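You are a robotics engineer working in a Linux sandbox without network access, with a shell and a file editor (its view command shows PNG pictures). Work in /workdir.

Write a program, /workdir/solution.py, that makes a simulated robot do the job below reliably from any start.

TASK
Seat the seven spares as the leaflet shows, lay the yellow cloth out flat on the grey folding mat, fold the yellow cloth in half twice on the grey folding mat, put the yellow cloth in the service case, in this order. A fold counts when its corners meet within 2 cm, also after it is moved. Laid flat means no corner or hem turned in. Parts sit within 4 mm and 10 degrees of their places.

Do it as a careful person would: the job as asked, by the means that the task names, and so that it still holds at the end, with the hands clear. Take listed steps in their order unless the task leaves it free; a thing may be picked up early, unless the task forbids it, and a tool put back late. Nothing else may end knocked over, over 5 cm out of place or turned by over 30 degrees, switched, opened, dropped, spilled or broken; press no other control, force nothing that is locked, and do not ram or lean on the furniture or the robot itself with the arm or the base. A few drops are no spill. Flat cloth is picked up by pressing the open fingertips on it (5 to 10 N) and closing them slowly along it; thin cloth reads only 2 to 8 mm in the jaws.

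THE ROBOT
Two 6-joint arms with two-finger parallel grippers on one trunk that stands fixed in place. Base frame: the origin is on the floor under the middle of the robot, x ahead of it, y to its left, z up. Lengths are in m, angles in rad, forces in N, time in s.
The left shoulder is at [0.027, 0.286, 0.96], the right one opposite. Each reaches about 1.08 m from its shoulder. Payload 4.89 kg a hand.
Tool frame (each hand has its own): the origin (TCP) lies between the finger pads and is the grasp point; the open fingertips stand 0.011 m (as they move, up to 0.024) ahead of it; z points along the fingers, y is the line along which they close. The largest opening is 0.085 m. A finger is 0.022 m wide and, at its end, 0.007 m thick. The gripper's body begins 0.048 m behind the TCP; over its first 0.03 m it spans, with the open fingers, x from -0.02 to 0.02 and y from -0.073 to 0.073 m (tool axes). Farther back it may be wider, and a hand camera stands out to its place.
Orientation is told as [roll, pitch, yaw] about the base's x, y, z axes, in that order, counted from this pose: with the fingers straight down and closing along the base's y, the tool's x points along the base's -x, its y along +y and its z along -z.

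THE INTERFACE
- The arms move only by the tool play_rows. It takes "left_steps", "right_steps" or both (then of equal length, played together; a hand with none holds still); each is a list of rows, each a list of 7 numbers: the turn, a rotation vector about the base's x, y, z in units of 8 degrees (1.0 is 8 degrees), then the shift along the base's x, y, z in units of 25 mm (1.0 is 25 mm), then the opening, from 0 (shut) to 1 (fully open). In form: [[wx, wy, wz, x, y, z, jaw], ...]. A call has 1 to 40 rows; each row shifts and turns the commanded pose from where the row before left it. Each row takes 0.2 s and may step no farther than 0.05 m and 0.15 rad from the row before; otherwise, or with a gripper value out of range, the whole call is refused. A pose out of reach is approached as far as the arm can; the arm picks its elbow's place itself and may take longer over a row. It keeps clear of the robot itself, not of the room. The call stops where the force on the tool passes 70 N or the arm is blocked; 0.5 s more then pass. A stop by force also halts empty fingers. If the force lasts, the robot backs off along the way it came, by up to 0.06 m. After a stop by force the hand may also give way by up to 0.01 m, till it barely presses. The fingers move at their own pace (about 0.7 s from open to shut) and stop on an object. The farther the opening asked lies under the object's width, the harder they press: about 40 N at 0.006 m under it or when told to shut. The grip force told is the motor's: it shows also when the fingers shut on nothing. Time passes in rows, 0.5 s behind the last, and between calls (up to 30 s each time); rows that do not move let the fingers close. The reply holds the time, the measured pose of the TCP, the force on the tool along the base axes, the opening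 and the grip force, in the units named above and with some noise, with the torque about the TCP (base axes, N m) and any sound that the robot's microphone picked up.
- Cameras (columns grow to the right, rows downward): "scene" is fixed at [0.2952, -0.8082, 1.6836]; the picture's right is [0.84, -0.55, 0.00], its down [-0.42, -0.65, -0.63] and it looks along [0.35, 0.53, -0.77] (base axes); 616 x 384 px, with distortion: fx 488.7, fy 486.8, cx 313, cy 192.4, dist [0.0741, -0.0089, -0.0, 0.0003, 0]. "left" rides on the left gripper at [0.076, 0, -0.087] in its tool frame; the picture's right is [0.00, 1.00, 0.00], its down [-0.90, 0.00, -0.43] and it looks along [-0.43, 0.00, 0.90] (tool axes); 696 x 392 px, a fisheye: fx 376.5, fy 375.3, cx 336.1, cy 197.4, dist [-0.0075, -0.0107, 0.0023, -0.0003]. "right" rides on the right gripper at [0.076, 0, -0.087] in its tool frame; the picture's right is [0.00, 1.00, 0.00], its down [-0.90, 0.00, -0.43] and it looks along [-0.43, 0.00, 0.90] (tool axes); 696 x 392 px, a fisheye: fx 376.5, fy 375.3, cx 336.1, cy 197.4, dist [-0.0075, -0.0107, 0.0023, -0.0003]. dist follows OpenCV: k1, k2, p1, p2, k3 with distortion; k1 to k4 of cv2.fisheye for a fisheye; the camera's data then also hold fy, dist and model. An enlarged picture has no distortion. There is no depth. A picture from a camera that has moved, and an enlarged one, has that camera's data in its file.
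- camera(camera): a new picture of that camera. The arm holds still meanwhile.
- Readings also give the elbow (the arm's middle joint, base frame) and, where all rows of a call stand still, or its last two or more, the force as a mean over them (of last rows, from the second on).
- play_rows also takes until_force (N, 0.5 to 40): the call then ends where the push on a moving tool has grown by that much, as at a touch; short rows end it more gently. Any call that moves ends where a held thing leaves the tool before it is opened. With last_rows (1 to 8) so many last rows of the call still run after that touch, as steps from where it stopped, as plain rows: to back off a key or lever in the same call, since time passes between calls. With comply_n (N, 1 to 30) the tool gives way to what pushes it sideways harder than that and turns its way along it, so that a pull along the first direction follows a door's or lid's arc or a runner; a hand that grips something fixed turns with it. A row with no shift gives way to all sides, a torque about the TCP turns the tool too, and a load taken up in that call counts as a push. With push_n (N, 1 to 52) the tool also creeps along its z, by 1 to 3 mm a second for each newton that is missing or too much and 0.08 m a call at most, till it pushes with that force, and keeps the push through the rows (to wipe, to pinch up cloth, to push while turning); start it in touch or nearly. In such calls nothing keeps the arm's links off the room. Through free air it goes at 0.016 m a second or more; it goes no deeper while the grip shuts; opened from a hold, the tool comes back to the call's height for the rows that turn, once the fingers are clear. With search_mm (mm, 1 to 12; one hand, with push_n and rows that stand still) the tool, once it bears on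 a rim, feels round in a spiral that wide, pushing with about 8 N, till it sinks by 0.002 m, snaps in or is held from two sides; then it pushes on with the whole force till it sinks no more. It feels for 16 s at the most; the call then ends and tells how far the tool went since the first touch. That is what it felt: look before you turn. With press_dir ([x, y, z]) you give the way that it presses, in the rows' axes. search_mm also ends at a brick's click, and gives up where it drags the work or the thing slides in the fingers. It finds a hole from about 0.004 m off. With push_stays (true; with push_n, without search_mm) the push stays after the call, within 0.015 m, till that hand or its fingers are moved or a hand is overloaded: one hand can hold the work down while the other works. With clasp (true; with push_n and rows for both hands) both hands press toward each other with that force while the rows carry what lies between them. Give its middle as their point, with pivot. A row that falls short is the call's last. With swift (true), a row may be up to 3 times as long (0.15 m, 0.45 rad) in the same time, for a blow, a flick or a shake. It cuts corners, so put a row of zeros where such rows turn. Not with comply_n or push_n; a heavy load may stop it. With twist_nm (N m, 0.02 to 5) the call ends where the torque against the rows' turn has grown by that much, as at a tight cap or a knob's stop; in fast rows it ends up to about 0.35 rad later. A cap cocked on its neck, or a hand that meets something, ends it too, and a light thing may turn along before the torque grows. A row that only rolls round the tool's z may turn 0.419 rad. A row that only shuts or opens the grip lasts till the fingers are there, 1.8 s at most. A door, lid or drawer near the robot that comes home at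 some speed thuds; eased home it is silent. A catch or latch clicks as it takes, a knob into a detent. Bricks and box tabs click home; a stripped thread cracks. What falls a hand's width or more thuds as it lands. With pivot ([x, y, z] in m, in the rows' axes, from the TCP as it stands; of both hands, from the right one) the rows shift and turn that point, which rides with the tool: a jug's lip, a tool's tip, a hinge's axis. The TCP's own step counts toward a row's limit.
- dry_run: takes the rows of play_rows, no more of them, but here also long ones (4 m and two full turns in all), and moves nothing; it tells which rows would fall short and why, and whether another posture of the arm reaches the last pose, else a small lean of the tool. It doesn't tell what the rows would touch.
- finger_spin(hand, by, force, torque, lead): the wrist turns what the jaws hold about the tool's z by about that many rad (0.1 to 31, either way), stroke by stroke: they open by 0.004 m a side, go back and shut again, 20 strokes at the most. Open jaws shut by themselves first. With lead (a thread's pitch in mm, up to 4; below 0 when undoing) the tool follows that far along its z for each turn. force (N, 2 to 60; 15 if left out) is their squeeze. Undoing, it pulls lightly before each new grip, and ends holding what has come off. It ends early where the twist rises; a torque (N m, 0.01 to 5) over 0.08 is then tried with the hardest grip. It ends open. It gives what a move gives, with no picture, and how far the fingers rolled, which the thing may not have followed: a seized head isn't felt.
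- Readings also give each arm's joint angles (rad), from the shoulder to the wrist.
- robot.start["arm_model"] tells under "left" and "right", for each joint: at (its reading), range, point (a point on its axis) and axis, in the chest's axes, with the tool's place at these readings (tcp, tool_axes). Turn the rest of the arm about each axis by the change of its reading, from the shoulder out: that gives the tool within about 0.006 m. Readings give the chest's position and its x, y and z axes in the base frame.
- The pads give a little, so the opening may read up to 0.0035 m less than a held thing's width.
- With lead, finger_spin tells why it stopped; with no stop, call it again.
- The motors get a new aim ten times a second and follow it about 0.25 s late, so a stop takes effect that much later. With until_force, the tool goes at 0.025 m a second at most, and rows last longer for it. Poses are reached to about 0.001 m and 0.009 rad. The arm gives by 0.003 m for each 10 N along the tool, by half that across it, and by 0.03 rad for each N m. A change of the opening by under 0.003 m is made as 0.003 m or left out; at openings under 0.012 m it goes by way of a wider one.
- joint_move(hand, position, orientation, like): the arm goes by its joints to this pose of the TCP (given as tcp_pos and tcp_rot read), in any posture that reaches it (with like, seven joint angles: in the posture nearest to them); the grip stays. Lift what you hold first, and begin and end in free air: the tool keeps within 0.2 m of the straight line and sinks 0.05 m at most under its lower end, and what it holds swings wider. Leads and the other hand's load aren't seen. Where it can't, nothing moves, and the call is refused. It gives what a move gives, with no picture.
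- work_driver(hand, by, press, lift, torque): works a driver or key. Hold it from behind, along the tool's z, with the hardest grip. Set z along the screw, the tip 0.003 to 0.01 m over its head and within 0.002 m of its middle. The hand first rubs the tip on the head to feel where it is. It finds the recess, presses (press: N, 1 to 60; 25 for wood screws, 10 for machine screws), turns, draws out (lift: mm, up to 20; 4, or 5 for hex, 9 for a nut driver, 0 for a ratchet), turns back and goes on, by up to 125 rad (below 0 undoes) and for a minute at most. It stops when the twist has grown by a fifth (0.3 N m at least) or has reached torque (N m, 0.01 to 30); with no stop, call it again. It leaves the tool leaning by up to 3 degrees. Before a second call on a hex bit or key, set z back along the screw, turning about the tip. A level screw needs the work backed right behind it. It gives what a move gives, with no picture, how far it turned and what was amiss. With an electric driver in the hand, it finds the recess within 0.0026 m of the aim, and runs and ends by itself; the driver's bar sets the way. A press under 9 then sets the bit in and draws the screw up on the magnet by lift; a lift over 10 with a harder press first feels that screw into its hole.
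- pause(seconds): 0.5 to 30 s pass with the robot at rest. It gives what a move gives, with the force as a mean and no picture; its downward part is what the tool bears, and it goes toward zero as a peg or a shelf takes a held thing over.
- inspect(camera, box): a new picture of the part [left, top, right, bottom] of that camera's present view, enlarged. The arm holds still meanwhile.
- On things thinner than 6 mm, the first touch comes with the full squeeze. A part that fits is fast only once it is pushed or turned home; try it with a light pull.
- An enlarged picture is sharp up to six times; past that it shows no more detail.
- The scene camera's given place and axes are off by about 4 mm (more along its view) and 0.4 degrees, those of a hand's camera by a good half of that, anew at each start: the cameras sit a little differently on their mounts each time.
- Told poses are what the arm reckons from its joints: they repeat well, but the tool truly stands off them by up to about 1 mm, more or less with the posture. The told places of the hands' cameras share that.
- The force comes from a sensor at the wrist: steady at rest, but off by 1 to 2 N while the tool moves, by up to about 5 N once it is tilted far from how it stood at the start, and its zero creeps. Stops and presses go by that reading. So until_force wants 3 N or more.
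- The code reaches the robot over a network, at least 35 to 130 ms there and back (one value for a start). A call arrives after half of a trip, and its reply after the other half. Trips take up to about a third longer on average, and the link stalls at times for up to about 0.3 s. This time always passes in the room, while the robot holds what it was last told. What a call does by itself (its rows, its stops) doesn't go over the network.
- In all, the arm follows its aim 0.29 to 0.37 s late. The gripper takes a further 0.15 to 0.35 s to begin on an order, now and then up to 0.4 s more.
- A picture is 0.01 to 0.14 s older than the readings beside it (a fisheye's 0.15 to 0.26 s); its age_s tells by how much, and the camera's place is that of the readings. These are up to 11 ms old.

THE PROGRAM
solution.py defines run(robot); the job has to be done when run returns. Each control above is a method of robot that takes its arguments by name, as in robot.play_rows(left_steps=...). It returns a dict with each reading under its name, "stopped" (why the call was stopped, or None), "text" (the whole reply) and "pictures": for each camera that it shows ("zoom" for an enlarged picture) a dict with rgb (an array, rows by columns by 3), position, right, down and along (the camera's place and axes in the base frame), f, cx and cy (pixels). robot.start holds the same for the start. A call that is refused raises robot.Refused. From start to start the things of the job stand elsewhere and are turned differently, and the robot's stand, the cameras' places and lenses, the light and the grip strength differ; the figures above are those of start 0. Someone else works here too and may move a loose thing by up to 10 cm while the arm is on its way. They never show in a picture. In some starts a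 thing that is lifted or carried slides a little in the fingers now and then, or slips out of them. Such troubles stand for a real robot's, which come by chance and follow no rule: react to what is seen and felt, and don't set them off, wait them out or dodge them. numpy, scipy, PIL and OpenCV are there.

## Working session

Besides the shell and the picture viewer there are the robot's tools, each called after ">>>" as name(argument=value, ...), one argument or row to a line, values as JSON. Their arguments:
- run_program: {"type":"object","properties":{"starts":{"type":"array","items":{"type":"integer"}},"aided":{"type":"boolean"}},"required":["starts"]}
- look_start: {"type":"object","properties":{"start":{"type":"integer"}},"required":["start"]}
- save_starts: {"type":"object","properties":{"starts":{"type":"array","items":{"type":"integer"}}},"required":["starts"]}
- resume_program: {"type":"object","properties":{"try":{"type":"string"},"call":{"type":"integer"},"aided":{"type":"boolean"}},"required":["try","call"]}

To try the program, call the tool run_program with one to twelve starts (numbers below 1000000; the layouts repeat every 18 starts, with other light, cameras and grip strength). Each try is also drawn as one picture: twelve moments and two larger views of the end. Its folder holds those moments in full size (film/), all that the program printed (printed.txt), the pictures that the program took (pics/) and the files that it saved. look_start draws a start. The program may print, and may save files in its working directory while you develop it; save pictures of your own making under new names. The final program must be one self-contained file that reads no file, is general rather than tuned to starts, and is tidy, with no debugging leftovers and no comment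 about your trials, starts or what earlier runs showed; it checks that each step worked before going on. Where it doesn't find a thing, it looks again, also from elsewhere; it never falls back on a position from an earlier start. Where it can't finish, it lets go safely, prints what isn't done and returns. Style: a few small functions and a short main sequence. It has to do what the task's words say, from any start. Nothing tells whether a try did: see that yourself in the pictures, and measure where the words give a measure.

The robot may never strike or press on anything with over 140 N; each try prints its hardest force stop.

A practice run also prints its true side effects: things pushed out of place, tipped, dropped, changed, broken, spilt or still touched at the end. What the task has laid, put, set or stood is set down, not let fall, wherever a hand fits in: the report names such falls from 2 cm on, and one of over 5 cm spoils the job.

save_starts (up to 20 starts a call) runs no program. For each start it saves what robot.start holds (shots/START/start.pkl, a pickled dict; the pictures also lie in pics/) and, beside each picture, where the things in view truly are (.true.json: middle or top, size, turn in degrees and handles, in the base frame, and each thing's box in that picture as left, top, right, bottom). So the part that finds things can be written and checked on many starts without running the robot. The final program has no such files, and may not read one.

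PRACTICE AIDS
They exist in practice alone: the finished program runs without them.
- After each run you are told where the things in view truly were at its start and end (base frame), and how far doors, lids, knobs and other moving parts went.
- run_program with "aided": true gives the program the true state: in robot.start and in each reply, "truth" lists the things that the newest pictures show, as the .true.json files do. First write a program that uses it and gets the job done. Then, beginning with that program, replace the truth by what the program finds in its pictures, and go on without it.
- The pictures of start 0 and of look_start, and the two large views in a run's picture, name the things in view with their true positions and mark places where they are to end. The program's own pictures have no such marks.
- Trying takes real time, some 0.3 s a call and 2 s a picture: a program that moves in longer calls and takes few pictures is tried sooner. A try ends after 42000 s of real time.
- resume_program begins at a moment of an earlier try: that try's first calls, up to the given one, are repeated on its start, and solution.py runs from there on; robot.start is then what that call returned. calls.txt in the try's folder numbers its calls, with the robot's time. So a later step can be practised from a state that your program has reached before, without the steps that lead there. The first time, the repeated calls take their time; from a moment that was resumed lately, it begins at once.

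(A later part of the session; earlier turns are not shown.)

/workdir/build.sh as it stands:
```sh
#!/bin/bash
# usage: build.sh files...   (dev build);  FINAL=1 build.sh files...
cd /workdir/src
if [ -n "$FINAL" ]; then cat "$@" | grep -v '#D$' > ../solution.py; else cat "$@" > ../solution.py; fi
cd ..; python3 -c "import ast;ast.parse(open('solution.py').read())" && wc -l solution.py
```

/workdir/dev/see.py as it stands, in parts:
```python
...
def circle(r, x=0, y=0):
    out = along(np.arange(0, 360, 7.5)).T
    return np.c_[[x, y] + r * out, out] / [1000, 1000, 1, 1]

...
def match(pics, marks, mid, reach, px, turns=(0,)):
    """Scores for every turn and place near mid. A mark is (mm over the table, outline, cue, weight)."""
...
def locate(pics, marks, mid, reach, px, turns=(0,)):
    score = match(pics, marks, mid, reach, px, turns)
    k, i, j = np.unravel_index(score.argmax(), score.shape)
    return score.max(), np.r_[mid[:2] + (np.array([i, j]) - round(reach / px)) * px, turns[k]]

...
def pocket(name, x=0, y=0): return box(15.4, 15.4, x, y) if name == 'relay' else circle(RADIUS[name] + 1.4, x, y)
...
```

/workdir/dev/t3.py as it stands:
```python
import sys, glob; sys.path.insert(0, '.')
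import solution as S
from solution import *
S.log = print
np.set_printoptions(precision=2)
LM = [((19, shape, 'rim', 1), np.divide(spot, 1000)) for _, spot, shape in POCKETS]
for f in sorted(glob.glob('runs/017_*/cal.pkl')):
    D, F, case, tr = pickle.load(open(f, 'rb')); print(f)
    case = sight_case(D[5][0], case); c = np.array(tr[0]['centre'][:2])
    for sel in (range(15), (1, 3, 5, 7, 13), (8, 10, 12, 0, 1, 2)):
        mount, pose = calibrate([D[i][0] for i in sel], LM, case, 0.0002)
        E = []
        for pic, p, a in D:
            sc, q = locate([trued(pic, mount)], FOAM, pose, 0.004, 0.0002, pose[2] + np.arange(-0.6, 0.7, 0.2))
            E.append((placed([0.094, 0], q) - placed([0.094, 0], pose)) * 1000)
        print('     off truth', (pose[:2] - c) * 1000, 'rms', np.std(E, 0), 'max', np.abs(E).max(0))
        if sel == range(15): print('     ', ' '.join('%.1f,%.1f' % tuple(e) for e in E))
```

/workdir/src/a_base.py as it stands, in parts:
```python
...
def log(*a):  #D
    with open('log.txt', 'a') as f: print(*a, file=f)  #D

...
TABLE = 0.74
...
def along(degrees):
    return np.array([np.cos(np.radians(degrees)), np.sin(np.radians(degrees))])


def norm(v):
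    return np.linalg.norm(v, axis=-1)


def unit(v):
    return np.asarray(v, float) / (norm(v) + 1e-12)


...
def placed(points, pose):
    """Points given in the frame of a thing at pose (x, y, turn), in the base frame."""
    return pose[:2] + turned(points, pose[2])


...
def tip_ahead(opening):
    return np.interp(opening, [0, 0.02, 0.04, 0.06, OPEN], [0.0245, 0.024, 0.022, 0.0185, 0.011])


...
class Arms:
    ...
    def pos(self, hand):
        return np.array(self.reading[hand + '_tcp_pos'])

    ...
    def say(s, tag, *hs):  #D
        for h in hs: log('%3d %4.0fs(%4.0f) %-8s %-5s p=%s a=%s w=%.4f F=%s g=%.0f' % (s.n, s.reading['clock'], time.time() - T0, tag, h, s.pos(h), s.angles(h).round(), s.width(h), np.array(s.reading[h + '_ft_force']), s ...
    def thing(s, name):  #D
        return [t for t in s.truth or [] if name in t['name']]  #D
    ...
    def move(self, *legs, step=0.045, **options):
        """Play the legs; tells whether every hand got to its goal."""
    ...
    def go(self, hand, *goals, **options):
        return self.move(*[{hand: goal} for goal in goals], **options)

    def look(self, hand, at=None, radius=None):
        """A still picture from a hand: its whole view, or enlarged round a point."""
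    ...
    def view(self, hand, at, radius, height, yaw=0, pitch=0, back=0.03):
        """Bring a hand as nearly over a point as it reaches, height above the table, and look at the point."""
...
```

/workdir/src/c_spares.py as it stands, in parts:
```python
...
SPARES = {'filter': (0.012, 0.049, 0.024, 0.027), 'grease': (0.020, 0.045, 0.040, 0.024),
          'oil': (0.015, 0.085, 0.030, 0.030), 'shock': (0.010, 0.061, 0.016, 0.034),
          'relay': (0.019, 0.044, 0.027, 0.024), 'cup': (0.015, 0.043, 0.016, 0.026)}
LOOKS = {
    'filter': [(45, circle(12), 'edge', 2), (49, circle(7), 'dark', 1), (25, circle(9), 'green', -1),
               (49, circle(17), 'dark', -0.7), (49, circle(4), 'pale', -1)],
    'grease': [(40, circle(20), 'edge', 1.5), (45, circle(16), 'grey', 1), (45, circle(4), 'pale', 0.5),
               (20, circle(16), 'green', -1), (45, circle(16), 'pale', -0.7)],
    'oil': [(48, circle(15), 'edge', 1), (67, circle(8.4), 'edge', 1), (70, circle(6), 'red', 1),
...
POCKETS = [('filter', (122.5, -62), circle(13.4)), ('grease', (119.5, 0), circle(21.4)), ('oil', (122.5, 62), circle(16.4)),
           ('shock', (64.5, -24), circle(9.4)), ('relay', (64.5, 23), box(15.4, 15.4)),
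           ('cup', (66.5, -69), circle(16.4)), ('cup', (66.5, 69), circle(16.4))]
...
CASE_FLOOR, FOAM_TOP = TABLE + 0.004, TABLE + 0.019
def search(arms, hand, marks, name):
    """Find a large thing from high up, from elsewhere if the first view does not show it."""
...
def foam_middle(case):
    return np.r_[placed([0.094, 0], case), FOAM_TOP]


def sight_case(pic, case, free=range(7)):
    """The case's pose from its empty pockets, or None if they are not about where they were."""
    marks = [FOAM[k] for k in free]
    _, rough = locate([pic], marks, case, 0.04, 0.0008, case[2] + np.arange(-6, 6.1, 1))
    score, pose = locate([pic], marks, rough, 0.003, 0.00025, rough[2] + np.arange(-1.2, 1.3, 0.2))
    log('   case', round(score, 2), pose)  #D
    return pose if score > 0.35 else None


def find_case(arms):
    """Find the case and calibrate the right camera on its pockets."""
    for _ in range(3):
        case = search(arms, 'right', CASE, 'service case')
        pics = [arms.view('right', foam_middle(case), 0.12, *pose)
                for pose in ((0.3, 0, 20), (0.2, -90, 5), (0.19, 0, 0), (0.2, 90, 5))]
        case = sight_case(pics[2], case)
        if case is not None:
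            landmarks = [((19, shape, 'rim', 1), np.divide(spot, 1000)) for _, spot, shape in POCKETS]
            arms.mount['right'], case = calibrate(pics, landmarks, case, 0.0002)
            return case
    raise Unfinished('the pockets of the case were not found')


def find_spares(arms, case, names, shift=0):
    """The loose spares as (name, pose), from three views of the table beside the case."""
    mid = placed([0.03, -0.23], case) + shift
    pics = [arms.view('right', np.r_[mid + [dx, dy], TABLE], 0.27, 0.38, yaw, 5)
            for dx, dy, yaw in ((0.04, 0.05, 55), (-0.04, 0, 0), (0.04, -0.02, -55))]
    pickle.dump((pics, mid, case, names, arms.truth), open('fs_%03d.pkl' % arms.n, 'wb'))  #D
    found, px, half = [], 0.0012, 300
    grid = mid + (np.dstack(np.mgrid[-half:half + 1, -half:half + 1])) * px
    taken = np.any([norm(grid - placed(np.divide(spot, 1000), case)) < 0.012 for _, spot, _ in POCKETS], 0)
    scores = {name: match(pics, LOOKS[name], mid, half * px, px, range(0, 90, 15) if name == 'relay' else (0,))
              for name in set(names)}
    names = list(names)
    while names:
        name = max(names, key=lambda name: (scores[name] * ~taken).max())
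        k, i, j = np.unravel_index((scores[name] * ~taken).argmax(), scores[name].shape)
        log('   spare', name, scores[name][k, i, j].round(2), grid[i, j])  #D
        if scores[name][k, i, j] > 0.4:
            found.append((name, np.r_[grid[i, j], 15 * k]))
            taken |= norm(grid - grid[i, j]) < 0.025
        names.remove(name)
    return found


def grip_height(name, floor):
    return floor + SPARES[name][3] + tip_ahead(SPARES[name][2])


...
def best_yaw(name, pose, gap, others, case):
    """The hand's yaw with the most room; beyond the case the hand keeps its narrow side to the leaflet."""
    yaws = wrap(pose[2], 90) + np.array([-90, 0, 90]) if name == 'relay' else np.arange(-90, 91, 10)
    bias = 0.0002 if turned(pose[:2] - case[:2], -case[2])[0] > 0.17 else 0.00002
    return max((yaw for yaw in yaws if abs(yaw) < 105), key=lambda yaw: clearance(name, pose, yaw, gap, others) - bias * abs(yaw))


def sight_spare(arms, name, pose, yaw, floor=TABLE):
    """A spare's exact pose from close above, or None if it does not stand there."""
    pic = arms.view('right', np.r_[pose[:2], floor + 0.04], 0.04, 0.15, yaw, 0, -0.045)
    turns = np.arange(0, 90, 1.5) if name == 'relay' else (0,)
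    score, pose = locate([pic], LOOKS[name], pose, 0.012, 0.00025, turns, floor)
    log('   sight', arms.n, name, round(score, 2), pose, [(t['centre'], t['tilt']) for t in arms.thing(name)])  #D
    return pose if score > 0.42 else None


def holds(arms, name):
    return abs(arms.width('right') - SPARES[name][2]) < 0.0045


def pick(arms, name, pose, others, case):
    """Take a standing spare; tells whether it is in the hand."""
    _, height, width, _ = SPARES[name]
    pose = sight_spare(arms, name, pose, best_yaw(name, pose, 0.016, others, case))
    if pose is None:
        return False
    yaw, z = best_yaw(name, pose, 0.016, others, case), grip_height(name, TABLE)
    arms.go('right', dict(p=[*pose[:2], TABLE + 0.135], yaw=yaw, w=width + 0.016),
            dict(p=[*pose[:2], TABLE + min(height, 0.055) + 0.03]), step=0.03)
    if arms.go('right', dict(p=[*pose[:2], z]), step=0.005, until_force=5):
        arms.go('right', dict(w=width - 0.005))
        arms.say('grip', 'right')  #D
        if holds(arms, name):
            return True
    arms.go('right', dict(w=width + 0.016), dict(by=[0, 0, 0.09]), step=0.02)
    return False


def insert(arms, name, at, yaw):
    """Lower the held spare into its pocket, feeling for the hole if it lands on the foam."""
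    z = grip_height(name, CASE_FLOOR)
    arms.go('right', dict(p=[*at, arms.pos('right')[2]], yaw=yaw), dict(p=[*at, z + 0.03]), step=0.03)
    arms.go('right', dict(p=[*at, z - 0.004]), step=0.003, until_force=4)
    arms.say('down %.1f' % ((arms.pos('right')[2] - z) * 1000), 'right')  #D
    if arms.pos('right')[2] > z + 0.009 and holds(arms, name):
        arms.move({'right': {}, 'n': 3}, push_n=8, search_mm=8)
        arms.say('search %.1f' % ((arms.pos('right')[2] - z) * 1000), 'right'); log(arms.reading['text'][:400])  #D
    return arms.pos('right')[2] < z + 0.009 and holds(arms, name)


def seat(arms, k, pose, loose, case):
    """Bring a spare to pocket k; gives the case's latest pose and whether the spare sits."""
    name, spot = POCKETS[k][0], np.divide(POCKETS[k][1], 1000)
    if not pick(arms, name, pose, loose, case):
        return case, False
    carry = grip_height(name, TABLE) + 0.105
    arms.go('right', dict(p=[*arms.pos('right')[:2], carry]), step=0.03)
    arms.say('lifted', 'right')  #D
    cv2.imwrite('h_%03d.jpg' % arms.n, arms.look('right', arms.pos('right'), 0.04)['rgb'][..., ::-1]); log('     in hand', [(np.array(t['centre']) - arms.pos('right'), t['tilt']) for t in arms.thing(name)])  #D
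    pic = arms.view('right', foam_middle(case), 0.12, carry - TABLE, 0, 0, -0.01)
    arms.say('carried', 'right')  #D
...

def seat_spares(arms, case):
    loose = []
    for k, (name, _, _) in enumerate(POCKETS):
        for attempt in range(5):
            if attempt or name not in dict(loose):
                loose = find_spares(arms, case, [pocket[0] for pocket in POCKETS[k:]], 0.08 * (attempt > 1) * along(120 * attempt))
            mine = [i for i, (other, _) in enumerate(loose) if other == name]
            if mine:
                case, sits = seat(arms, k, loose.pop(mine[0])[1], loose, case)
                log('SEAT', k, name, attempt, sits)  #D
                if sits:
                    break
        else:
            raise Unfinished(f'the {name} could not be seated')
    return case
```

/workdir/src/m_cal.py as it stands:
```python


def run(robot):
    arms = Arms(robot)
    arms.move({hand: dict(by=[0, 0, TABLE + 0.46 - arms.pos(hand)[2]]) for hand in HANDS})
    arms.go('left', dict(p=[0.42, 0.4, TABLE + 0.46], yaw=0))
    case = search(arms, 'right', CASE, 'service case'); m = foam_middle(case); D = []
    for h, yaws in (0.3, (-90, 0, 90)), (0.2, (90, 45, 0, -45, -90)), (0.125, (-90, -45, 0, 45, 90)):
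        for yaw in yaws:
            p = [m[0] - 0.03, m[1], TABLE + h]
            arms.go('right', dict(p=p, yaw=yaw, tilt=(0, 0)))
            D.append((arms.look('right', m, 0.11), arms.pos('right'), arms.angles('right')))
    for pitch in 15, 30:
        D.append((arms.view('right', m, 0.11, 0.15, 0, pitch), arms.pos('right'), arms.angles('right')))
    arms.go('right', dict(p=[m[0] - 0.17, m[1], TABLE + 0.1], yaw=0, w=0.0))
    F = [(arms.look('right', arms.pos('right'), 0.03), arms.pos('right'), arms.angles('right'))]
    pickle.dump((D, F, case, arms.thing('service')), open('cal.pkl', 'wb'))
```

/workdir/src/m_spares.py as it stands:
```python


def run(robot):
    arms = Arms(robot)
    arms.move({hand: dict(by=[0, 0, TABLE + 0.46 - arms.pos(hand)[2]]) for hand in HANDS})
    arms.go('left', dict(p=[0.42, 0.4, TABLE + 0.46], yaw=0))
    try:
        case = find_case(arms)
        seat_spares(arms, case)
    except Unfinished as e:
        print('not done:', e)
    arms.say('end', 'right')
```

```bash
cd /workdir; python3 - <<'E'
s=open('src/c_spares.py').read()
s=s.replace("    _, rough = locate([pic], marks","    score, rough = locate([pic], marks").replace("    score, pose = locate([pic], marks, rough","    _, pose = locate([pic], marks, rough")
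open('src/c_spares.py','w').write(s)
E
./build.sh a_base.py b_see.py c_spares.py m_cal.py; python3 dev/t3.py
```

```text
531 solution.py
runs/017_start1/cal.pkl
   case 1.16 [ 0.77 -0.15 -0.2 ]
   calib 105 [-0.11 -0.11 -0.08] [ 1.03 -0.82 -0.14] [ 0.77 -0.15 -0.21] 0.1796712392617139
     off truth [0.42 1.15] rms [0.19 0.31] max [0.4 0.6]
      -0.2,0.6 0.0,0.4 0.2,0.6 0.0,0.2 -0.2,0.0 0.0,-0.2 -0.2,0.0 0.2,0.2 0.2,-0.2 0.2,-0.2 0.0,-0.2 -0.2,-0.4 -0.2,-0.4 0.0,0.0 0.4,0.0
   calib 35 [-0.15 -0.27 -0.14] [ 1.82 -1.03 -0.09] [ 0.77 -0.15 -0.17] 0.09650275411621224
     off truth [0.47 1.14] rms [0.27 0.29] max [0.6 0.8]
   calib 42 [-0.12 -0.09 -0.1 ] [ 0.94 -0.83 -0.39] [ 0.77 -0.15 -0.21] 0.19398672857524893
     off truth [0.44 1.34] rms [0.19 0.29] max [0.4 0.6]
runs/017_start13/cal.pkl
   case 0.73 [ 0.72 -0.1  -0.  ]
   calib 105 [-0.27 -0.28 -0.06] [ 0.64  1.43 -4.3 ] [ 0.72 -0.1  -0.32] 0.1688749535418213
     off truth [-1.59 -0.63] rms [0.18 0.14] max [0.6 0.6]
      -0.2,0.2 -0.2,0.4 -0.2,0.0 0.0,0.2 -0.4,0.2 -0.4,0.4 0.0,0.4 -0.2,0.2 0.2,0.4 -0.2,0.4 -0.2,0.6 -0.2,0.2 -0.2,0.2 -0.2,0.3 -0.6,0.3
   calib 35 [-0.25 -0.42 -0.12] [ 1.49  1.43 -4.22] [ 0.72 -0.1  -0.26] 0.14534535661069742
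     off truth [-1.7  -0.65] rms [0.28 0.23] max [0.6 0.8]
   calib 42 [-0.26 -0.23 -0.09] [ 0.27  1.43 -4.18] [ 0.72 -0.1  -0.31] 0.1403965847767627
     off truth [-1.59 -0.6 ] rms [0.21 0.13] max [0.6  0.53]
runs/017_start17/cal.pkl
   case 1.0 [ 0.47 -0.15  0.2 ]
   calib 105 [-0.28  0.06  0.12] [ 1.06  1.   -1.68] [ 0.47 -0.15 -0.1 ] 0.10983669156494624
     off truth [ 0.57 -0.6 ] rms [0.12 0.13] max [0.2  0.33]
      0.2,0.2 -0.2,0.0 0.0,0.0 0.0,0.0 0.0,0.0 -0.2,-0.2 0.0,0.2 0.0,0.2 0.0,0.2 -0.2,0.2 -0.0,0.3 -0.2,0.2 0.0,0.0 0.0,0.0 0.2,0.1
   calib 35 [-0.33  0.03  0.05] [ 1.3   0.79 -1.81] [ 0.47 -0.15 -0.01] 0.08638522309248331
     off truth [ 0.6  -0.78] rms [0.18 0.17] max [0.4 0.4]
   calib 42 [-0.28  0.11  0.02] [ 0.85  1.05 -1.67] [ 0.47 -0.15  0.01] 0.10651778145776004
     off truth [ 0.57 -0.68] rms [0.14 0.14] max [0.2 0.2]
runs/017_start4/cal.pkl
   case 0.99 [ 0.72 -0.3   0.2 ]
   calib 105 [ 0.03 -0.33 -0.01] [-1.34  1.97 -2.56] [ 0.72 -0.3   0.05] 0.10105446714994694
     off truth [ 0.52 -1.35] rms [0.25 0.15] max [0.8 0.4]
      0.2,0.2 0.0,0.0 0.0,0.0 -0.2,0.0 0.0,-0.2 -0.2,0.2 -0.2,0.2 0.0,0.2 0.0,0.2 0.0,0.2 -0.2,0.4 -0.2,0.2 0.0,0.0 0.2,0.2 0.8,0.3
   calib 35 [-0.   -0.24 -0.09] [-1.81  1.78 -2.52] [ 0.72 -0.3   0.16] 0.10363737758800619
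     off truth [ 0.48 -1.53] rms [0.25 0.15] max [0.8 0.4]
   calib 42 [ 0.03 -0.31 -0.07] [-1.32  2.02 -2.7 ] [ 0.72 -0.3   0.11] 0.07877289696778256
     off truth [ 0.56 -1.41] rms [0.24 0.15] max [0.8 0.4]
```

```bash
cd /workdir; python3 - <<'E'
s=open('src/c_spares.py').read()
s=s.replace("""        pics = [arms.view('right', foam_middle(case), 0.12, *pose)
                for pose in ((0.3, 0, 20), (0.2, -90, 5), (0.19, 0, 0), (0.2, 90, 5))]
        case = sight_case(pics[2], case)""","""        pics = [arms.view('right', foam_middle(case), 0.12, height, yaw, back=0)
                for height, yaw in ((0.28, -90), (0.28, 90), (0.14, 90), (0.14, -90), (0.14, 0))]
        case = sight_case(pics[0], case)""")
s=s.replace("return pose if score > 0.35 else None","return pose if score > 0.45 else None")
s=s.replace("""    taken = np.any([norm(grid - placed(np.divide(spot, 1000), case)) < 0.012 for _, spot, _ in POCKETS], 0)
""","""    taken = match(pics, [(0, circle(30), 'green', 1)], mid, half * px, px)[0] < 0.3
""")
s=s.replace("'cup': (0.015, 0.043, 0.016, 0.026)","'cup': (0.015, 0.043, 0.014, 0.026)").replace("0.044, 0.027, 0.024","0.044, 0.028, 0.024")
a=s.index("def pick("); b=s.index("def seat_spares")
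s=s[:a]+'''def pick(arms, name, pose, others, case):
    """Take a standing spare; gives where it stood, or None if it is not in the hand."""
    _, height, width, _ = SPARES[name]
    pose = sight_spare(arms, name, pose, best_yaw(name, pose, 0.018, others, case))
    if pose is None:
        return None
    yaw, z = best_yaw(name, pose, 0.018, others, case), grip_height(name, TABLE)
    arms.go('right', dict(p=[*pose[:2], TABLE + 0.135], yaw=yaw, w=width + 0.018),
            dict(p=[*pose[:2], TABLE + min(height, 0.055) + 0.03]), step=0.03)
    pic = arms.look('right', np.r_[pose[:2], TABLE + 0.04], 0.04)
    score, still = locate([pic], LOOKS[name], pose, 0.005, 0.0004, (pose[2],))
    log('   still %.2f' % score, (still - pose)[:2] * 1000)  #D
    if score > 0.25 and arms.go('right', dict(p=[*pose[:2], z]), step=0.005, until_force=5):
        arms.go('right', dict(w=width - 0.012))
        arms.say('grip', 'right')  #D
        if holds(arms, name):
            return np.r_[pose[:2], yaw]
    let_go(arms, name)
    return None


def let_go(arms, name):
    arms.go('right', dict(w=SPARES[name][2] + 0.008))
    arms.go('right', dict(by=[0, 0, 0.09]), step=0.02)


def lower(arms, at, z):
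    """Lower the right hand until it feels something; gives how far over z that is."""
    arms.go('right', dict(p=[*at, z - 0.005]), step=0.002, until_force=4)
    return arms.pos('right')[2] - z


def insert(arms, name, at, yaw):
    """Lower the held spare into its pocket. Where it lands on the rim, the wrist's torque tells on which side."""
    z = grip_height(name, CASE_FLOOR)
    arms.go('right', dict(p=[*at, arms.pos('right')[2]], yaw=yaw), dict(p=[*at, z + 0.024]), step=0.03)
    for _ in range(6):
        arms.go('right', dict(p=[*at, z + 0.022]))
        free = np.array(arms.reading['right_wrist_torque'])
        high = lower(arms, at, z)
        arms.say('down %.1f' % (high * 1000), 'right')  #D
        if high < 0.003 or not holds(arms, name):
            break
        arms.move({'right': {}, 'n': 6}, push_n=10)
        twist = arms.reading['right_wrist_torque'] - free
        lever = np.array([-twist[1], twist[0]]) / 10
        arms.say('push %.1f' % ((arms.pos('right')[2] - z) * 1000), 'right'); log('     lever', lever * 1000)  #D
        if arms.pos('right')[2] - z < 0.0105:
            arms.move({'right': {}, 'n': 6}, push_n=20)
            arms.say('firm %.1f' % ((arms.pos('right')[2] - z) * 1000), 'right')  #D
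            break
        at = at - 0.0012 * unit(lever)
    return holds(arms, name) and arms.pos('right')[2] - z < 0.0105


def press_home(arms, name, at):
    """Press a spare to the floor of its pocket with the shut fingers; tells whether its top ends at the right height."""
    z = CASE_FLOOR + SPARES[name][1] + tip_ahead(0)
    arms.go('right', dict(p=[*at, z + 0.03], w=0), dict(p=[*at, z + 0.016]), step=0.015)
    for force in 20, 35, 50:
        high = lower(arms, at, z)
        arms.say('top %.1f' % (high * 1000), 'right')  #D
        if high < 0.0015:
            break
        arms.move({'right': {}, 'n': 8}, push_n=force)
        arms.go('right', dict(p=[*at, z + high + 0.003]))
    high = arms.pos('right')[2] - z if high < 0.0015 else lower(arms, at, z)
    arms.go('right', dict(by=[0, 0, 0.06]), step=0.02)
    return high < 0.003


def seat(arms, k, pose, loose, case):
    """Bring a spare to pocket k; gives the case's latest pose and whether the spare sits."""
    name, spot = POCKETS[k][0], np.divide(POCKETS[k][1], 1000)
    home = pick(arms, name, pose, loose, case)
    if home is None:
        return case, False
    carry = grip_height(name, TABLE) + 0.105
    arms.go('right', dict(p=[*arms.pos('right')[:2], carry]), step=0.03)
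    arms.say('lifted', 'right')  #D
    cv2.imwrite('h_%03d.jpg' % arms.n, arms.look('right', arms.pos('right'), 0.04)['rgb'][..., ::-1]); log('     in hand', [(np.array(t['centre']) - arms.pos('right'), t['tilt']) for t in arms.thing(name)])  #D
    pic = arms.view('right', foam_middle(case), 0.12, carry - TABLE, 0, 0, -0.01)
    arms.say('carried', 'right')  #D
    cv2.imwrite('h_%03d.jpg' % arms.n, arms.look('right', arms.pos('right'), 0.04)['rgb'][..., ::-1]); log('     in hand', [(np.array(t['centre']) - arms.pos('right'), t['tilt']) for t in arms.thing(name)], [t['centre'] for t in arms.thing('service')])  #D
    if not holds(arms, name):
        return case, False
    seen = sight_case(pic, case, range(k, 7))
    case = case if seen is None else seen
    seated = [(other, placed(np.divide(place, 1000), case)) for other, place, _ in POCKETS[:k]]
    target = np.r_[placed(spot, case), case[2]]
    if not insert(arms, name, target[:2], best_yaw(name, target, 0.008, seated, case)):
        if holds(arms, name):
            arms.go('right', dict(p=[*arms.pos('right')[:2], carry]), dict(p=[*home[:2], carry], yaw=home[2]),
                    dict(p=[*home[:2], grip_height(name, TABLE) + 0.02]), step=0.03)
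            lower(arms, home[:2], grip_height(name, TABLE) - 0.01)
        let_go(arms, name)
        return case, False
    let_go(arms, name)
    pressed = press_home(arms, name, target[:2])
    pose = sight_spare(arms, name, target, 0, CASE_FLOOR)
    return case, pressed and pose is not None and norm(pose[:2] - target[:2]) < 0.004


'''+s[b:]
s=s.replace("0.04, 0.15, yaw, 0, -0.045)","0.04, 0.15, yaw, 0, -0.035)")
open('src/c_spares.py','w').write(s)
E
./build.sh a_base.py b_see.py c_spares.py m_spares.py
cat > dev/sp.py <<'E'
import sys, glob, re
for d in sorted(glob.glob('runs/%s_*' % sys.argv[1])):
    out = []; 
    for l in open(d + '/log.txt'):
        m = re.search(r'\) (down|push|firm|top) (\S+)', l)
        if m: out.append(m[1][0] + m[2])
        elif 'lever' in l: out.append('L(%.0f,%.0f)' % tuple(map(float, l.split('[')[1].split(']')[0].split())))
        elif l.startswith('   still'): out.append('s' + l.split()[1])
        elif l.startswith('SEAT'): out.append(l.split()[2][:3] + ('+' if 'True' in l else ' FAIL') + ' |')
        elif re.search('STOPPED|SHORT|SOUND', l): out.append('<' + l.strip()[:70] + '>')
    print(d[9:], ' '.join(out))
E
```

```text
574 solution.py
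```

>>> run_program(
  starts=[1,17,13,4,10,14,6,3],
  aided=true,
)

```text
start 1: the program ran to its end; ended at 354 s after 241 calls; force stops 0; side effects: none; picture: runs/018_start1/film.png
truly, at the start (base frame, m): oil bottle middle [0.94, -0.318, 0.782], turned -106.0 degrees; grease pot middle [0.653, -0.298, 0.762], turned 153.0 degrees; filter cartridge middle [0.619, -0.382, 0.764], turned -80.0 degrees; spare relay middle [0.674, -0.489, 0.762], turned -115.0 degrees; shock absorber middle [0.721, -0.434, 0.77], turned 25.0 degrees; suction cup middle [0.855, -0.425, 0.761], turned -136.0 degrees; suction cup middle [0.769, -0.311, 0.761], turned -42.0 degrees; yellow cloth middle [0.759, 0.424, 0.756], its own corners [[0.757, 0.506, 0.741], [0.727, 0.438, 0.742], [0.779, 0.29, 0.743], [0.815, 0.422, 0.741]], 22% lying open; grey folding mat top [0.788, 0.143, 0.742], turned -90.0 degrees; case top [0.711, -0.15, 0.744], turned -90.0 degrees; service case middle [0.77, -0.15, 0.752], turned -90.0 degrees
truly, at the end (base frame, m): oil bottle middle [0.892, -0.086, 0.786], turned -166.0 degrees; grease pot middle [0.89, -0.148, 0.766], turned 102.0 degrees; filter cartridge middle [0.892, -0.211, 0.768], turned -80.0 degrees; spare relay middle [0.835, -0.126, 0.766], turned -180.0 degrees; shock absorber middle [0.834, -0.172, 0.774], turned 25.0 degrees; suction cup middle [0.835, -0.079, 0.765], turned 172.0 degrees; suction cup middle [0.837, -0.217, 0.765], turned -132.0 degrees; yellow cloth middle [0.759, 0.424, 0.756], its own corners [[0.757, 0.506, 0.741], [0.727, 0.438, 0.742], [0.779, 0.29, 0.743], [0.815, 0.422, 0.741]], 22% lying open; grey folding mat top [0.788, 0.143, 0.742], turned -90.0 degrees; case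 top [0.711, -0.15, 0.744], turned -90.0 degrees; service case middle [0.77, -0.149, 0.752], turned -90.0 degrees; leaflet middle [1.109, -0.19, 0.873], turned -98.0 degrees

start 17: the program ran to its end; ended at 413 s after 262 calls; force stops 0; side effects: none; picture: runs/018_start17/film.png
truly, at the start (base frame, m): oil bottle middle [0.477, -0.294, 0.782], turned -4.0 degrees; grease pot middle [0.381, -0.353, 0.762], turned -58.0 degrees; filter cartridge middle [0.485, -0.496, 0.764], turned 82.0 degrees; spare relay middle [0.562, -0.474, 0.762], turned 3.0 degrees; shock absorber middle [0.65, -0.379, 0.77], turned -166.0 degrees; suction cup middle [0.568, -0.39, 0.761], turned 111.0 degrees; suction cup middle [0.623, -0.282, 0.761], turned -71.0 degrees; yellow cloth middle [0.442, 0.478, 0.756], its own corners [[0.406, 0.552, 0.741], [0.406, 0.464, 0.743], [0.455, 0.348, 0.741], [0.505, 0.466, 0.747]], 23% lying open; grey folding mat top [0.488, 0.143, 0.742], turned -90.0 degrees; case top [0.411, -0.15, 0.744], turned -90.0 degrees; service case middle [0.47, -0.15, 0.752], turned -90.0 degrees; leaflet middle [0.81, -0.159, 0.873], turned -91.0 degrees
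truly, at the end (base frame, m): oil bottle middle [0.477, -0.294, 0.782], turned -4.0 degrees; grease pot middle [0.381, -0.353, 0.762], turned -58.0 degrees; filter cartridge middle [0.483, -0.495, 0.764], turned 77.0 degrees; spare relay middle [0.562, -0.474, 0.762], turned 3.0 degrees; shock absorber middle [0.65, -0.379, 0.77], turned -166.0 degrees; suction cup middle [0.568, -0.39, 0.761], turned 111.0 degrees; suction cup middle [0.607, -0.324, 0.761], turned 7.0 degrees; yellow cloth middle [0.442, 0.478, 0.756], its own corners [[0.406, 0.552, 0.741], [0.406, 0.464, 0.743], [0.455, 0.348, 0.741], [0.505, 0.466, 0.747]], 23% lying open; grey folding mat top [0.488, 0.143, 0.742], turned -90.0 degrees; case top [0.423, -0.167, 0.744], turned -91.0 degrees; service case middle [0.482, -0.168, 0.752], turned -91.0 degrees
not done: the filter could not be seated

start 13: the program ran to its end; ended at 174 s after 122 calls; force stops 0; side effects: none; picture: runs/018_start13/film.png
truly, at the start (base frame, m): oil bottle middle [0.629, -0.302, 0.782], turned 110.0 degrees; grease pot middle [0.757, -0.445, 0.762], turned -88.0 degrees; filter cartridge middle [0.938, -0.156, 0.764], turned -130.0 degrees; spare relay middle [0.847, -0.306, 0.762], turned -53.0 degrees; shock absorber middle [0.693, -0.402, 0.77], turned -120.0 degrees; suction cup middle [0.921, -0.241, 0.761], turned -131.0 degrees; suction cup middle [0.77, -0.298, 0.761], turned 11.0 degrees; yellow cloth middle [0.667, 0.476, 0.757], its own corners [[0.698, 0.539, 0.741], [0.663, 0.471, 0.741], [0.618, 0.352, 0.748], [0.591, 0.523, 0.741]], 27% lying open; grey folding mat top [0.738, 0.193, 0.742], turned -90.0 degrees; case top [0.661, -0.1, 0.744], turned -90.0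 degrees; service case middle [0.72, -0.1, 0.752], turned -90.0 degrees
truly, at the end (base frame, m): oil bottle middle [0.629, -0.302, 0.782], turned 110.0 degrees; grease pot middle [0.757, -0.445, 0.762], turned -88.0 degrees; filter cartridge middle [0.946, -0.104, 0.752], turned 164.0 degrees; spare relay middle [0.847, -0.306, 0.762], turned -53.0 degrees; shock absorber middle [0.693, -0.402, 0.77], turned -120.0 degrees; suction cup middle [0.921, -0.241, 0.761], turned -131.0 degrees; suction cup middle [0.77, -0.298, 0.761], turned 11.0 degrees; yellow cloth middle [0.667, 0.476, 0.757], its own corners [[0.698, 0.539, 0.741], [0.663, 0.471, 0.741], [0.618, 0.352, 0.748], [0.591, 0.523, 0.741]], 27% lying open; grey folding mat top [0.738, 0.193, 0.742], turned -90.0 degrees; case top [0.661, -0.1, 0.744], turned -90.0 degrees; service case middle [0.72, -0.1, 0.752], turned -90.0 degrees
not done: the filter could not be seated

start 4: the program ran to its end; ended at 535 s after 377 calls; force stops 0; side effects: none; picture: runs/018_start4/film.png
truly, at the start (base frame, m): oil bottle middle [0.587, -0.482, 0.782], turned -54.0 degrees; grease pot middle [0.892, -0.469, 0.762], turned 78.0 degrees; filter cartridge middle [0.785, -0.481, 0.764], turned -173.0 degrees; spare relay middle [0.793, -0.647, 0.762], turned -53.0 degrees; shock absorber middle [0.735, -0.557, 0.77], turned -1.0 degrees; suction cup middle [0.668, -0.472, 0.761], turned 156.0 degrees; suction cup middle [0.657, -0.666, 0.761], turned 96.0 degrees; yellow cloth middle [0.782, 0.294, 0.756], its own corners [[0.777, 0.376, 0.741], [0.751, 0.291, 0.742], [0.762, 0.162, 0.743], [0.717, 0.314, 0.746]], 24% lying open; grey folding mat top [0.738, -0.007, 0.742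], turned -90.0 degrees; case top [0.661, -0.3, 0.744], turned -90.0 degrees; service case middle [0.72, -0.3, 0.752], turned -90.0 degrees
truly, at the end (base frame, m): oil bottle middle [0.855, -0.257, 0.786], turned 6.0 degrees; grease pot middle [0.85, -0.317, 0.766], turned 28.0 degrees; filter cartridge middle [0.852, -0.38, 0.769], turned -172.0 degrees; spare relay middle [0.796, -0.294, 0.766], turned -2.0 degrees; shock absorber middle [0.794, -0.341, 0.774], turned -2.0 degrees; suction cup middle [0.797, -0.385, 0.765], turned 65.0 degrees; suction cup middle [0.8, -0.247, 0.765], turned 35.0 degrees; yellow cloth middle [0.782, 0.294, 0.756], its own corners [[0.777, 0.376, 0.741], [0.751, 0.291, 0.742], [0.762, 0.162, 0.743], [0.717, 0.314, 0.746]], 24% lying open; grey folding mat top [0.738, -0.007, 0.742], turned -90.0 degrees; case top [0.673, -0.313, 0.744], turned -92.0 degrees; service case middle [0.732, -0.315, 0.752], turned -92.0 degrees; leaflet middle [1.071, -0.297, 0.873], turned -80.0 degrees

start 10: the program ran to its end; ended at 231 s after 166 calls; force stops 0; side effects: none; picture: runs/018_start10/film.png
truly, at the start (base frame, m): oil bottle middle [0.764, -0.508, 0.782], turned 168.0 degrees; grease pot middle [0.708, -0.406, 0.762], turned 177.0 degrees; filter cartridge middle [0.862, -0.275, 0.764], turned -8.0 degrees; spare relay middle [0.506, -0.426, 0.762], turned 57.0 degrees; shock absorber middle [0.662, -0.48, 0.77], turned -15.0 degrees; suction cup middle [0.529, -0.496, 0.761], turned -21.0 degrees; suction cup middle [0.713, -0.599, 0.761], turned -133.0 degrees; yellow cloth middle [0.73, 0.33, 0.758], its own corners [[0.724, 0.414, 0.741], [0.71, 0.339, 0.742], [0.743, 0.205, 0.743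], [0.643, 0.31, 0.741]], 29% lying open; grey folding mat top [0.688, 0.043, 0.742], turned -90.0 degrees; case top [0.611, -0.25, 0.744], turned -90.0 degrees; service case middle [0.67, -0.25, 0.752], turned -90.0 degrees
truly, at the end (base frame, m): oil bottle middle [0.792, -0.187, 0.786], turned 107.0 degrees; grease pot middle [0.788, -0.249, 0.766], turned 127.0 degrees; filter cartridge middle [0.792, -0.312, 0.768], turned -11.0 degrees; spare relay middle [0.506, -0.426, 0.762], turned 57.0 degrees; shock absorber middle [0.673, -0.44, 0.751], turned -17.0 degrees; suction cup middle [0.529, -0.496, 0.761], turned -21.0 degrees; suction cup middle [0.713, -0.599, 0.761], turned -133.0 degrees; yellow cloth middle [0.73, 0.33, 0.758], its own corners [[0.724, 0.414, 0.741], [0.71, 0.339, 0.742], [0.743, 0.205, 0.743], [0.643, 0.31, 0.741]], 29% lying open; grey folding mat top [0.688, 0.043, 0.742], turned -90.0 degrees; case top [0.611, -0.25, 0.744], turned -90.0 degrees; service case middle [0.67, -0.25, 0.752], turned -90.0 degrees
not done: the shock could not be seated

start 14: the program ran to its end; ended at 303 s after 220 calls; force stops 0; side effects: none; picture: runs/018_start14/film.png
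truly, at the start (base frame, m): oil bottle middle [0.74, -0.381, 0.782], turned -55.0 degrees; grease pot middle [0.772, -0.297, 0.762], turned 154.0 degrees; filter cartridge middle [0.901, -0.245, 0.764], turned 14.0 degrees; spare relay middle [0.696, -0.284, 0.762], turned 16.0 degrees; shock absorber middle [0.582, -0.279, 0.77], turned -59.0 degrees; suction cup middle [0.528, -0.294, 0.761], turned 20.0 degrees; suction cup middle [0.531, -0.45, 0.761], turned 20.0 degrees; yellow cloth middle [0.675, 0.438, 0.757], its own corners [[0.701, 0.497, 0.741], [0.661, 0.436, 0.742], [0.589, 0.335, 0.743], [0.711, 0.442, 0.769]], 20% lying open; grey folding mat top [0.688, 0.193, 0.742], turned -90.0 degrees; case top [0.611, -0.1, 0.744], turned -90.0 degrees; service case middle [0.67, -0.1, 0.752], turned -90.0 degrees
truly, at the end (base frame, m): oil bottle middle [0.792, -0.038, 0.786], turned -115.0 degrees; grease pot middle [0.788, -0.099, 0.766], turned 84.0 degrees; filter cartridge middle [0.791, -0.162, 0.768], turned 14.0 degrees; spare relay middle [0.735, -0.077, 0.766], turned -90.0 degrees; shock absorber middle [0.733, -0.124, 0.774], turned -59.0 degrees; suction cup middle [0.736, -0.17, 0.765], turned -69.0 degrees; suction cup middle [0.737, -0.03, 0.765], turned 10.0 degrees; yellow cloth middle [0.675, 0.438, 0.757], its own corners [[0.701, 0.497, 0.741], [0.661, 0.436, 0.742], [0.589, 0.335, 0.743], [0.711, 0.442, 0.769]], 20% lying open; grey folding mat top [0.688, 0.193, 0.742], turned -90.0 degrees; case top [0.611, -0.1, 0.744], turned -90.0 degrees; service case middle [0.67, -0.1, 0.752], turned -90.0 degrees; leaflet middle [1.043, -0.052, 0.873], turned -88.0 degrees

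start 6: the program ran to its end; ended at 305 s after 224 calls; force stops 0; side effects: none; picture: runs/018_start6/film.png
truly, at the start (base frame, m): oil bottle middle [0.673, -0.433, 0.782], turned -173.0 degrees; grease pot middle [0.718, -0.503, 0.762], turned -128.0 degrees; filter cartridge middle [0.587, -0.608, 0.764], turned 53.0 degrees; spare relay middle [0.827, -0.57, 0.762], turned -104.0 degrees; shock absorber middle [0.548, -0.555, 0.77], turned 123.0 degrees; suction cup middle [0.577, -0.484, 0.761], turned 6.0 degrees; suction cup middle [0.79, -0.458, 0.761], turned -117.0 degrees; yellow cloth middle [0.728, 0.305, 0.753], its own corners [[0.756, 0.38, 0.741], [0.698, 0.302, 0.741], [0.668, 0.191, 0.741], [0.647, 0.298, 0.766]], 24% lying open; grey folding mat top [0.738, -0.007, 0.742], turned -90.0 degrees; case top [0.661, -0.3, 0.744], turned -90.0 degrees
truly, at the end (base frame, m): oil bottle middle [0.842, -0.237, 0.786], turned 132.0 degrees; grease pot middle [0.839, -0.299, 0.766], turned -169.0 degrees; filter cartridge middle [0.842, -0.362, 0.768], turned 64.0 degrees; spare relay middle [0.785, -0.278, 0.766], turned 0.0 degrees; shock absorber middle [0.783, -0.325, 0.774], turned 127.0 degrees; suction cup middle [0.786, -0.369, 0.765], turned -85.0 degrees; suction cup middle [0.786, -0.231, 0.765], turned -125.0 degrees; yellow cloth middle [0.728, 0.305, 0.753], its own corners [[0.756, 0.38, 0.741], [0.698, 0.302, 0.741], [0.668, 0.191, 0.741], [0.647, 0.298, 0.766]], 24% lying open; grey folding mat top [0.738, -0.007, 0.742], turned -90.0 degrees; case top [0.661, -0.3, 0.744], turned -90.0 degrees; service case middle [0.72, -0.3, 0.752], turned -90.0 degrees; leaflet middle [1.065, -0.384, 0.873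], turned -100.0 degrees

start 3: the program ran to its end; ended at 325 s after 222 calls; force stops 0; side effects: none; picture: runs/018_start3/film.png
truly, at the start (base frame, m): oil bottle middle [0.897, -0.367, 0.782], turned -72.0 degrees; grease pot middle [0.801, -0.446, 0.762], turned -34.0 degrees; filter cartridge middle [0.823, -0.366, 0.764], turned 146.0 degrees; spare relay middle [0.675, -0.389, 0.762], turned -39.0 degrees; shock absorber middle [0.879, -0.519, 0.77], turned 53.0 degrees; suction cup middle [0.674, -0.519, 0.761], turned -158.0 degrees; suction cup middle [0.975, -0.364, 0.761], turned 104.0 degrees; yellow cloth middle [0.827, 0.386, 0.758], its own corners [[0.811, 0.461, 0.741], [0.803, 0.382, 0.743], [0.812, 0.254, 0.743], [0.818, 0.41, 0.8]], 20% lying open; grey folding mat top [0.788, 0.093, 0.742], turned -90.0 degrees; case top [0.711, -0.2, 0.744], turned -90.0 degrees; service case middle [0.77, -0.2, 0.752], turned -90.0 degrees
truly, at the end (base frame, m): oil bottle middle [0.891, -0.138, 0.786], turned -133.0 degrees; grease pot middle [0.888, -0.199, 0.766], turned -83.0 degrees; filter cartridge middle [0.892, -0.262, 0.769], turned 146.0 degrees; spare relay middle [0.834, -0.177, 0.766], turned -90.0 degrees; shock absorber middle [0.833, -0.224, 0.774], turned 53.0 degrees; suction cup middle [0.836, -0.131, 0.765], turned 142.0 degrees; suction cup middle [0.836, -0.268, 0.765], turned 14.0 degrees; yellow cloth middle [0.827, 0.386, 0.758], its own corners [[0.811, 0.461, 0.741], [0.803, 0.382, 0.743], [0.812, 0.254, 0.743], [0.818, 0.41, 0.8]], 20% lying open; grey folding mat top [0.788, 0.093, 0.742], turned -90.0 degrees; case top [0.711, -0.2, 0.744], turned -90.0 degrees; service case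 middle [0.77, -0.2, 0.752], turned -90.0 degrees; leaflet middle [1.148, -0.215, 0.873], turned -90.0 degrees
```

```bash
cd /workdir; python3 dev/sp.py 018
```

```text
start1 s0.91 d11.6 p6.8 L(-4,-22) f-0.3 <SHORT 54 right [ 0.8932 -0.2124  0.8843  0.1719 -0.      0.2865  0.032> t-0.3 fil+ | s0.54 d21.3 p21.3 L(-3,9) d5.6 p5.5 L(-2,0) f5.4 <SHORT 86 right [  0.8914  -0.1502   0.8835 -49.6754  -0.1146   0.1146 > t0.0 gre+ | s0.63 d16.0 p16.0 L(-0,2) d0.4 t-0.4 oil+ | s0.39 d0.5 t-0.3 sho+ | s0.94 d2.3 t-0.3 rel+ | s0.64 d14.4 p14.1 L(-7,-5) d15.2 p15.2 L(-10,1) d15.2 p15.2 L(-0,15) d14.1 p0.2 L(-12,2) f-0.6 <SHORT 208 right [  0.8392  -0.2185   0.8835 -89.7825   0.1146  -0.1146> t-1.3 cup+ | s0.62 d0.3 t-0.9 cup+ |
start10 s0.78 d12.9 p10.1 L(-10,-5) f-0.2 t-0.9 fil+ | s0.46 d0.0 t-1.0 gre+ | s0.60 d0.5 t-1.1 oil+ | s0.45 <STOPPED 123 stopped in row 4 (right hand): the held thing left the too> sho FAIL |
start13 s0.63 d15.5 p15.1 L(-4,-6) d14.9 p14.7 L(2,0) d14.8 p14.5 L(5,-5) d14.9 p14.4 L(-4,2) d14.2 p13.8 L(3,-5) d14.2 p13.7 L(-0,-11) fil FAIL | s0.81 <STOPPED 88 stopped in row 4 (right hand): the held thing left the tool> fil FAIL |
start14 s0.83 d-0.4 t-0.8 fil+ | s0.53 d0.3 t-0.5 gre+ | s0.58 d0.0 t-0.7 oil+ | s0.69 d-0.2 t-1.0 sho+ | s0.88 d1.1 t-0.9 rel+ | s0.66 d-0.1 t-1.2 cup+ | s0.67 d-0.8 t-1.0 cup+ |
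start17 s0.84 d13.0 p11.8 L(-16,1) d11.9 p11.8 L(-11,13) d12.0 p11.8 L(-5,-16) d11.9 p11.8 L(1,20) d12.0 p12.0 L(-8,1) d12.1 p12.1 L(8,-6) fil FAIL | s0.82 d12.1 p10.6 L(-5,-5) d10.7 p10.6 L(-0,0) d11.0 p11.0 L(1,-3) d11.1 p11.1 L(-9,-2) d11.3 p11.2 L(-5,1) d11.1 p11.1 L(6,2) fil FAIL | s0.82 d13.3 p12.1 L(6,3) d12.3 p12.0 L(-1,12) d12.0 p12.0 L(-12,0) d11.9 p11.9 L(-19,-3) d12.2 p12.2 L(-6,0) d12.4 p12.3 L(-4,0) fil FAIL | s0.82 d13.2 p11.5 L(-8,-1) d11.6 p11.6 L(-11,6) d11.8 p11.8 L(-10,10) d11.6 p11.2 L(-1,-6) d11.3 p11.3 L(3,-5) d11.5 p11.5 L(-13,4) fil FAIL | s0.82 d14.7 p13.4 L(18,1) d13.7 p13.3 L(-20,5) d13.5 p13.4 L(-10,5) d13.6 p13.5 L(-4,7) d13.4 p12.8 L(-0,9) d12.9 p12.9 L(-21,11) fil FAIL |
start3 s0.89 d12.8 p9.6 L(-3,3) f-0.3 <SHORT 54 right [ 0.8922 -0.2625  0.8833  0.     -0.1146  0.1146  0.032> t-0.8 fil+ | s0.54 d-0.1 t-0.9 gre+ | s0.53 d0.0 t-0.9 oil+ | s0.53 d0.0 t-0.8 sho+ | s0.90 d0.1 t-0.7 rel+ | s0.63 d0.4 t-1.5 cup+ | s0.68 d0.5 t-2.5 cup+ |
start4 s0.83 d13.5 p12.1 L(1,5) d12.4 p11.5 L(-14,-2) d11.5 p11.1 L(-10,2) d11.6 p11.6 L(-10,-5) d11.7 p11.7 L(-13,0) d11.8 p11.3 L(-5,3) fil FAIL | s0.85 d14.0 p12.2 L(-3,6) d12.4 p11.5 L(-19,2) d11.8 p11.3 L(-5,0) d11.5 p11.3 L(-12,15) d11.3 p11.3 L(-0,7) d11.6 p11.3 L(-6,3) fil FAIL | s0.86 d13.3 p11.7 L(-2,-3) d11.9 p11.3 L(-16,2) d11.4 p11.0 L(-8,5) d11.3 p11.0 L(-10,-5) d11.3 p11.0 L(-5,6) d11.1 p10.7 L(-2,5) fil FAIL | s0.88 d12.7 p10.9 L(3,-9) d11.2 p10.7 L(-15,1) d11.1 p10.9 L(-3,5) d10.8 p10.4 L(-8,3) f-0.4 t0.1 fil+ | s0.49 d13.8 p0.4 L(-17,-7) f0.1 <SHORT 236 right [  0.8522  -0.3196   0.8789 -49.9619   0.1146   0.6303> t-0.4 gre+ | s0.59 d0.2 t-0.3 oil+ | s0.30 d0.4 t-0.4 sho+ | s0.83 d-0.2 t-0.3 rel+ | s0.65 d0.1 t-1.0 cup+ | s0.65 d-0.2 t-1.8 cup+ |
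start6 s0.86 d12.2 p6.0 L(3,-1) f0.1 <SHORT 54 right [ 0.8426 -0.362   0.8839  0.4011  0.2865  0.1146  0.032> t-1.2 fil+ | s0.53 d4.7 p4.7 L(-10,16) f4.6 <SHORT 83 right [  0.84    -0.3008   0.884  -49.79    -0.1719   0.1146 > t-1.3 gre+ | s0.62 d-0.6 t-1.3 oil+ | s0.55 d0.1 t-1.0 sho+ | s0.85 d0.2 t-1.3 rel+ | s0.63 d-0.4 t-2.0 cup+ | s0.60 d0.0 t-2.7 cup+ |
```

```bash
cd /workdir; python3 - <<'E'
s=open('src/c_spares.py').read()
a=s.index("def insert("); b=s.index("def press_home")
s=s[:a]+'''def load(arms):
    """The force and torque on the right hand, at rest."""
    readings = [arms.robot.pause(seconds=0.5) for _ in range(2)]
    arms.n += 2; log('     load', [(r['right_mean force'], r['right_wrist_torque']) for r in readings])  #D
    return np.mean([[r['right_mean force'], r['right_wrist_torque']] for r in readings], 0)


def insert(arms, name, at, yaw):
    """Lower the held spare into its pocket. Where it lands on the rim, the wrist's torque tells on which side."""
    z = grip_height(name, CASE_FLOOR)
    if name != 'filter': at = at + 0.0035 * along(arms.n * 100); log('     offset', 3.5 * along(arms.n * 100))  #D
    arms.go('right', dict(p=[*at, arms.pos('right')[2]], yaw=yaw), dict(p=[*at, z + 0.03]), step=0.03)
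    spots = at + np.array([r * along(a) for r, n in ((0, 1), (0.0017, 6), (0.0034, 12), (0.005, 18)) for a in np.arange(n) * 360 / n])
    odds = -norm(spots - at) / 0.002
    for _ in range(8):
        spot = spots[odds.argmax()]
        arms.go('right', dict(p=[*spot, z + 0.024]))
        free = load(arms)
        high = lower(arms, spot, z)
        arms.say('down %.1f' % (high * 1000), 'right')  #D
        if high > 0.003:
            arms.move({'right': {}, 'n': 6}, push_n=10, push_stays=True)
            force, torque = load(arms) - free
            contact = (np.array([-torque[1], torque[0]]) - (z - CASE_FLOOR) * force[:2]) / max(force[2], 5)
            arms.say('push %.1f' % ((arms.pos('right')[2] - z) * 1000), 'right'); log('     lever', contact * 1000)  #D
            if name == 'filter' or norm(contact) < 0.004:
                arms.move({'right': {}, 'n': 6}, push_n=25)
                arms.say('firm %.1f' % ((arms.pos('right')[2] - z) * 1000), 'right')  #D
            odds -= 10 * (norm(spots - spot) < 0.001) + (spots - spot) @ contact / (norm(spots - spot) + 0.001) / 0.005
        if not holds(arms, name) or arms.pos('right')[2] - z < 0.0095:
            return holds(arms, name)
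    return False


'''+s[b:]
open('src/c_spares.py','w').write(s)
E
sed -i "s/        elif 'lever' in l:/        elif 'offset' in l: out.append('O(%.1f,%.1f)' % tuple(map(float, l.split('[')[1].split(']')[0].split())))\n        elif 'lever' in l:/; s/'STOPPED|SHORT|SOUND'/'STOPPED|SOUND'/" dev/sp.py
./build.sh a_base.py b_see.py c_spares.py m_spares.py; grep -B1 -A3 "STOPPED" runs/018_start1[03]/log.txt | cut -c1-260; grep -E "in hand" runs/018_start1/log.txt | sed -n 3,4p
```

```text
585 solution.py
runs/018_start10/log.txt-122  169s( 170) grip     right p=[ 0.6627 -0.4797  0.7982] a=[0. 0. 0.] w=0.0152 F=[0.2 0.4 2.2] g=44
runs/018_start10/log.txt:  STOPPED 123 stopped in row 4 (right hand): the held thing left the tool; the commanded pose is now the measured one
runs/018_start10/log.txt-123  170s( 171) lifted   right p=[ 0.662  -0.4791  0.9005] a=[ 0.  0. -0.] w=0.0039 F=[-0.1  0.4  0.1] g=0
runs/018_start10/log.txt-     in hand [(array([ 0.011 ,  0.0391, -0.1497]), 85)]
runs/018_start10/log.txt-128  175s( 175) carried  right p=[ 0.7734 -0.25    0.9026] a=[ 0.  0. -0.] w=0.0039 F=[ 0.   0.2 -0.1] g=0
--
runs/018_start13/log.txt- 87  126s( 132) grip     right p=[ 0.9298 -0.1551  0.7911] a=[0. 2. 0.] w=0.0232 F=[-0.4  0.3  1.1] g=20
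runs/018_start13/log.txt:  STOPPED 88 stopped in row 4 (right hand): the held thing left the tool; the commanded pose is now the measured one
runs/018_start13/log.txt- 88  128s( 133) lifted   right p=[ 0.9297 -0.1552  0.8954] a=[0. 4. 1.] w=0.0120 F=[ 0.   0.4 -0.1] g=0
runs/018_start13/log.txt-     in hand [(array([ 0.0163,  0.0511, -0.1432]), 90)]
runs/018_start13/log.txt- 93  131s( 137) carried  right p=[ 0.8218 -0.101   0.8956] a=[0. 0. 0.] w=0.0120 F=[0.6 0.6 0.1] g=0
     in hand [(array([-0.002 ,  0.0005, -0.024 ]), 1)]
     in hand [(array([-0.0012,  0.0002, -0.0289]), 1)] [[0.77, -0.15, 0.752]]
```

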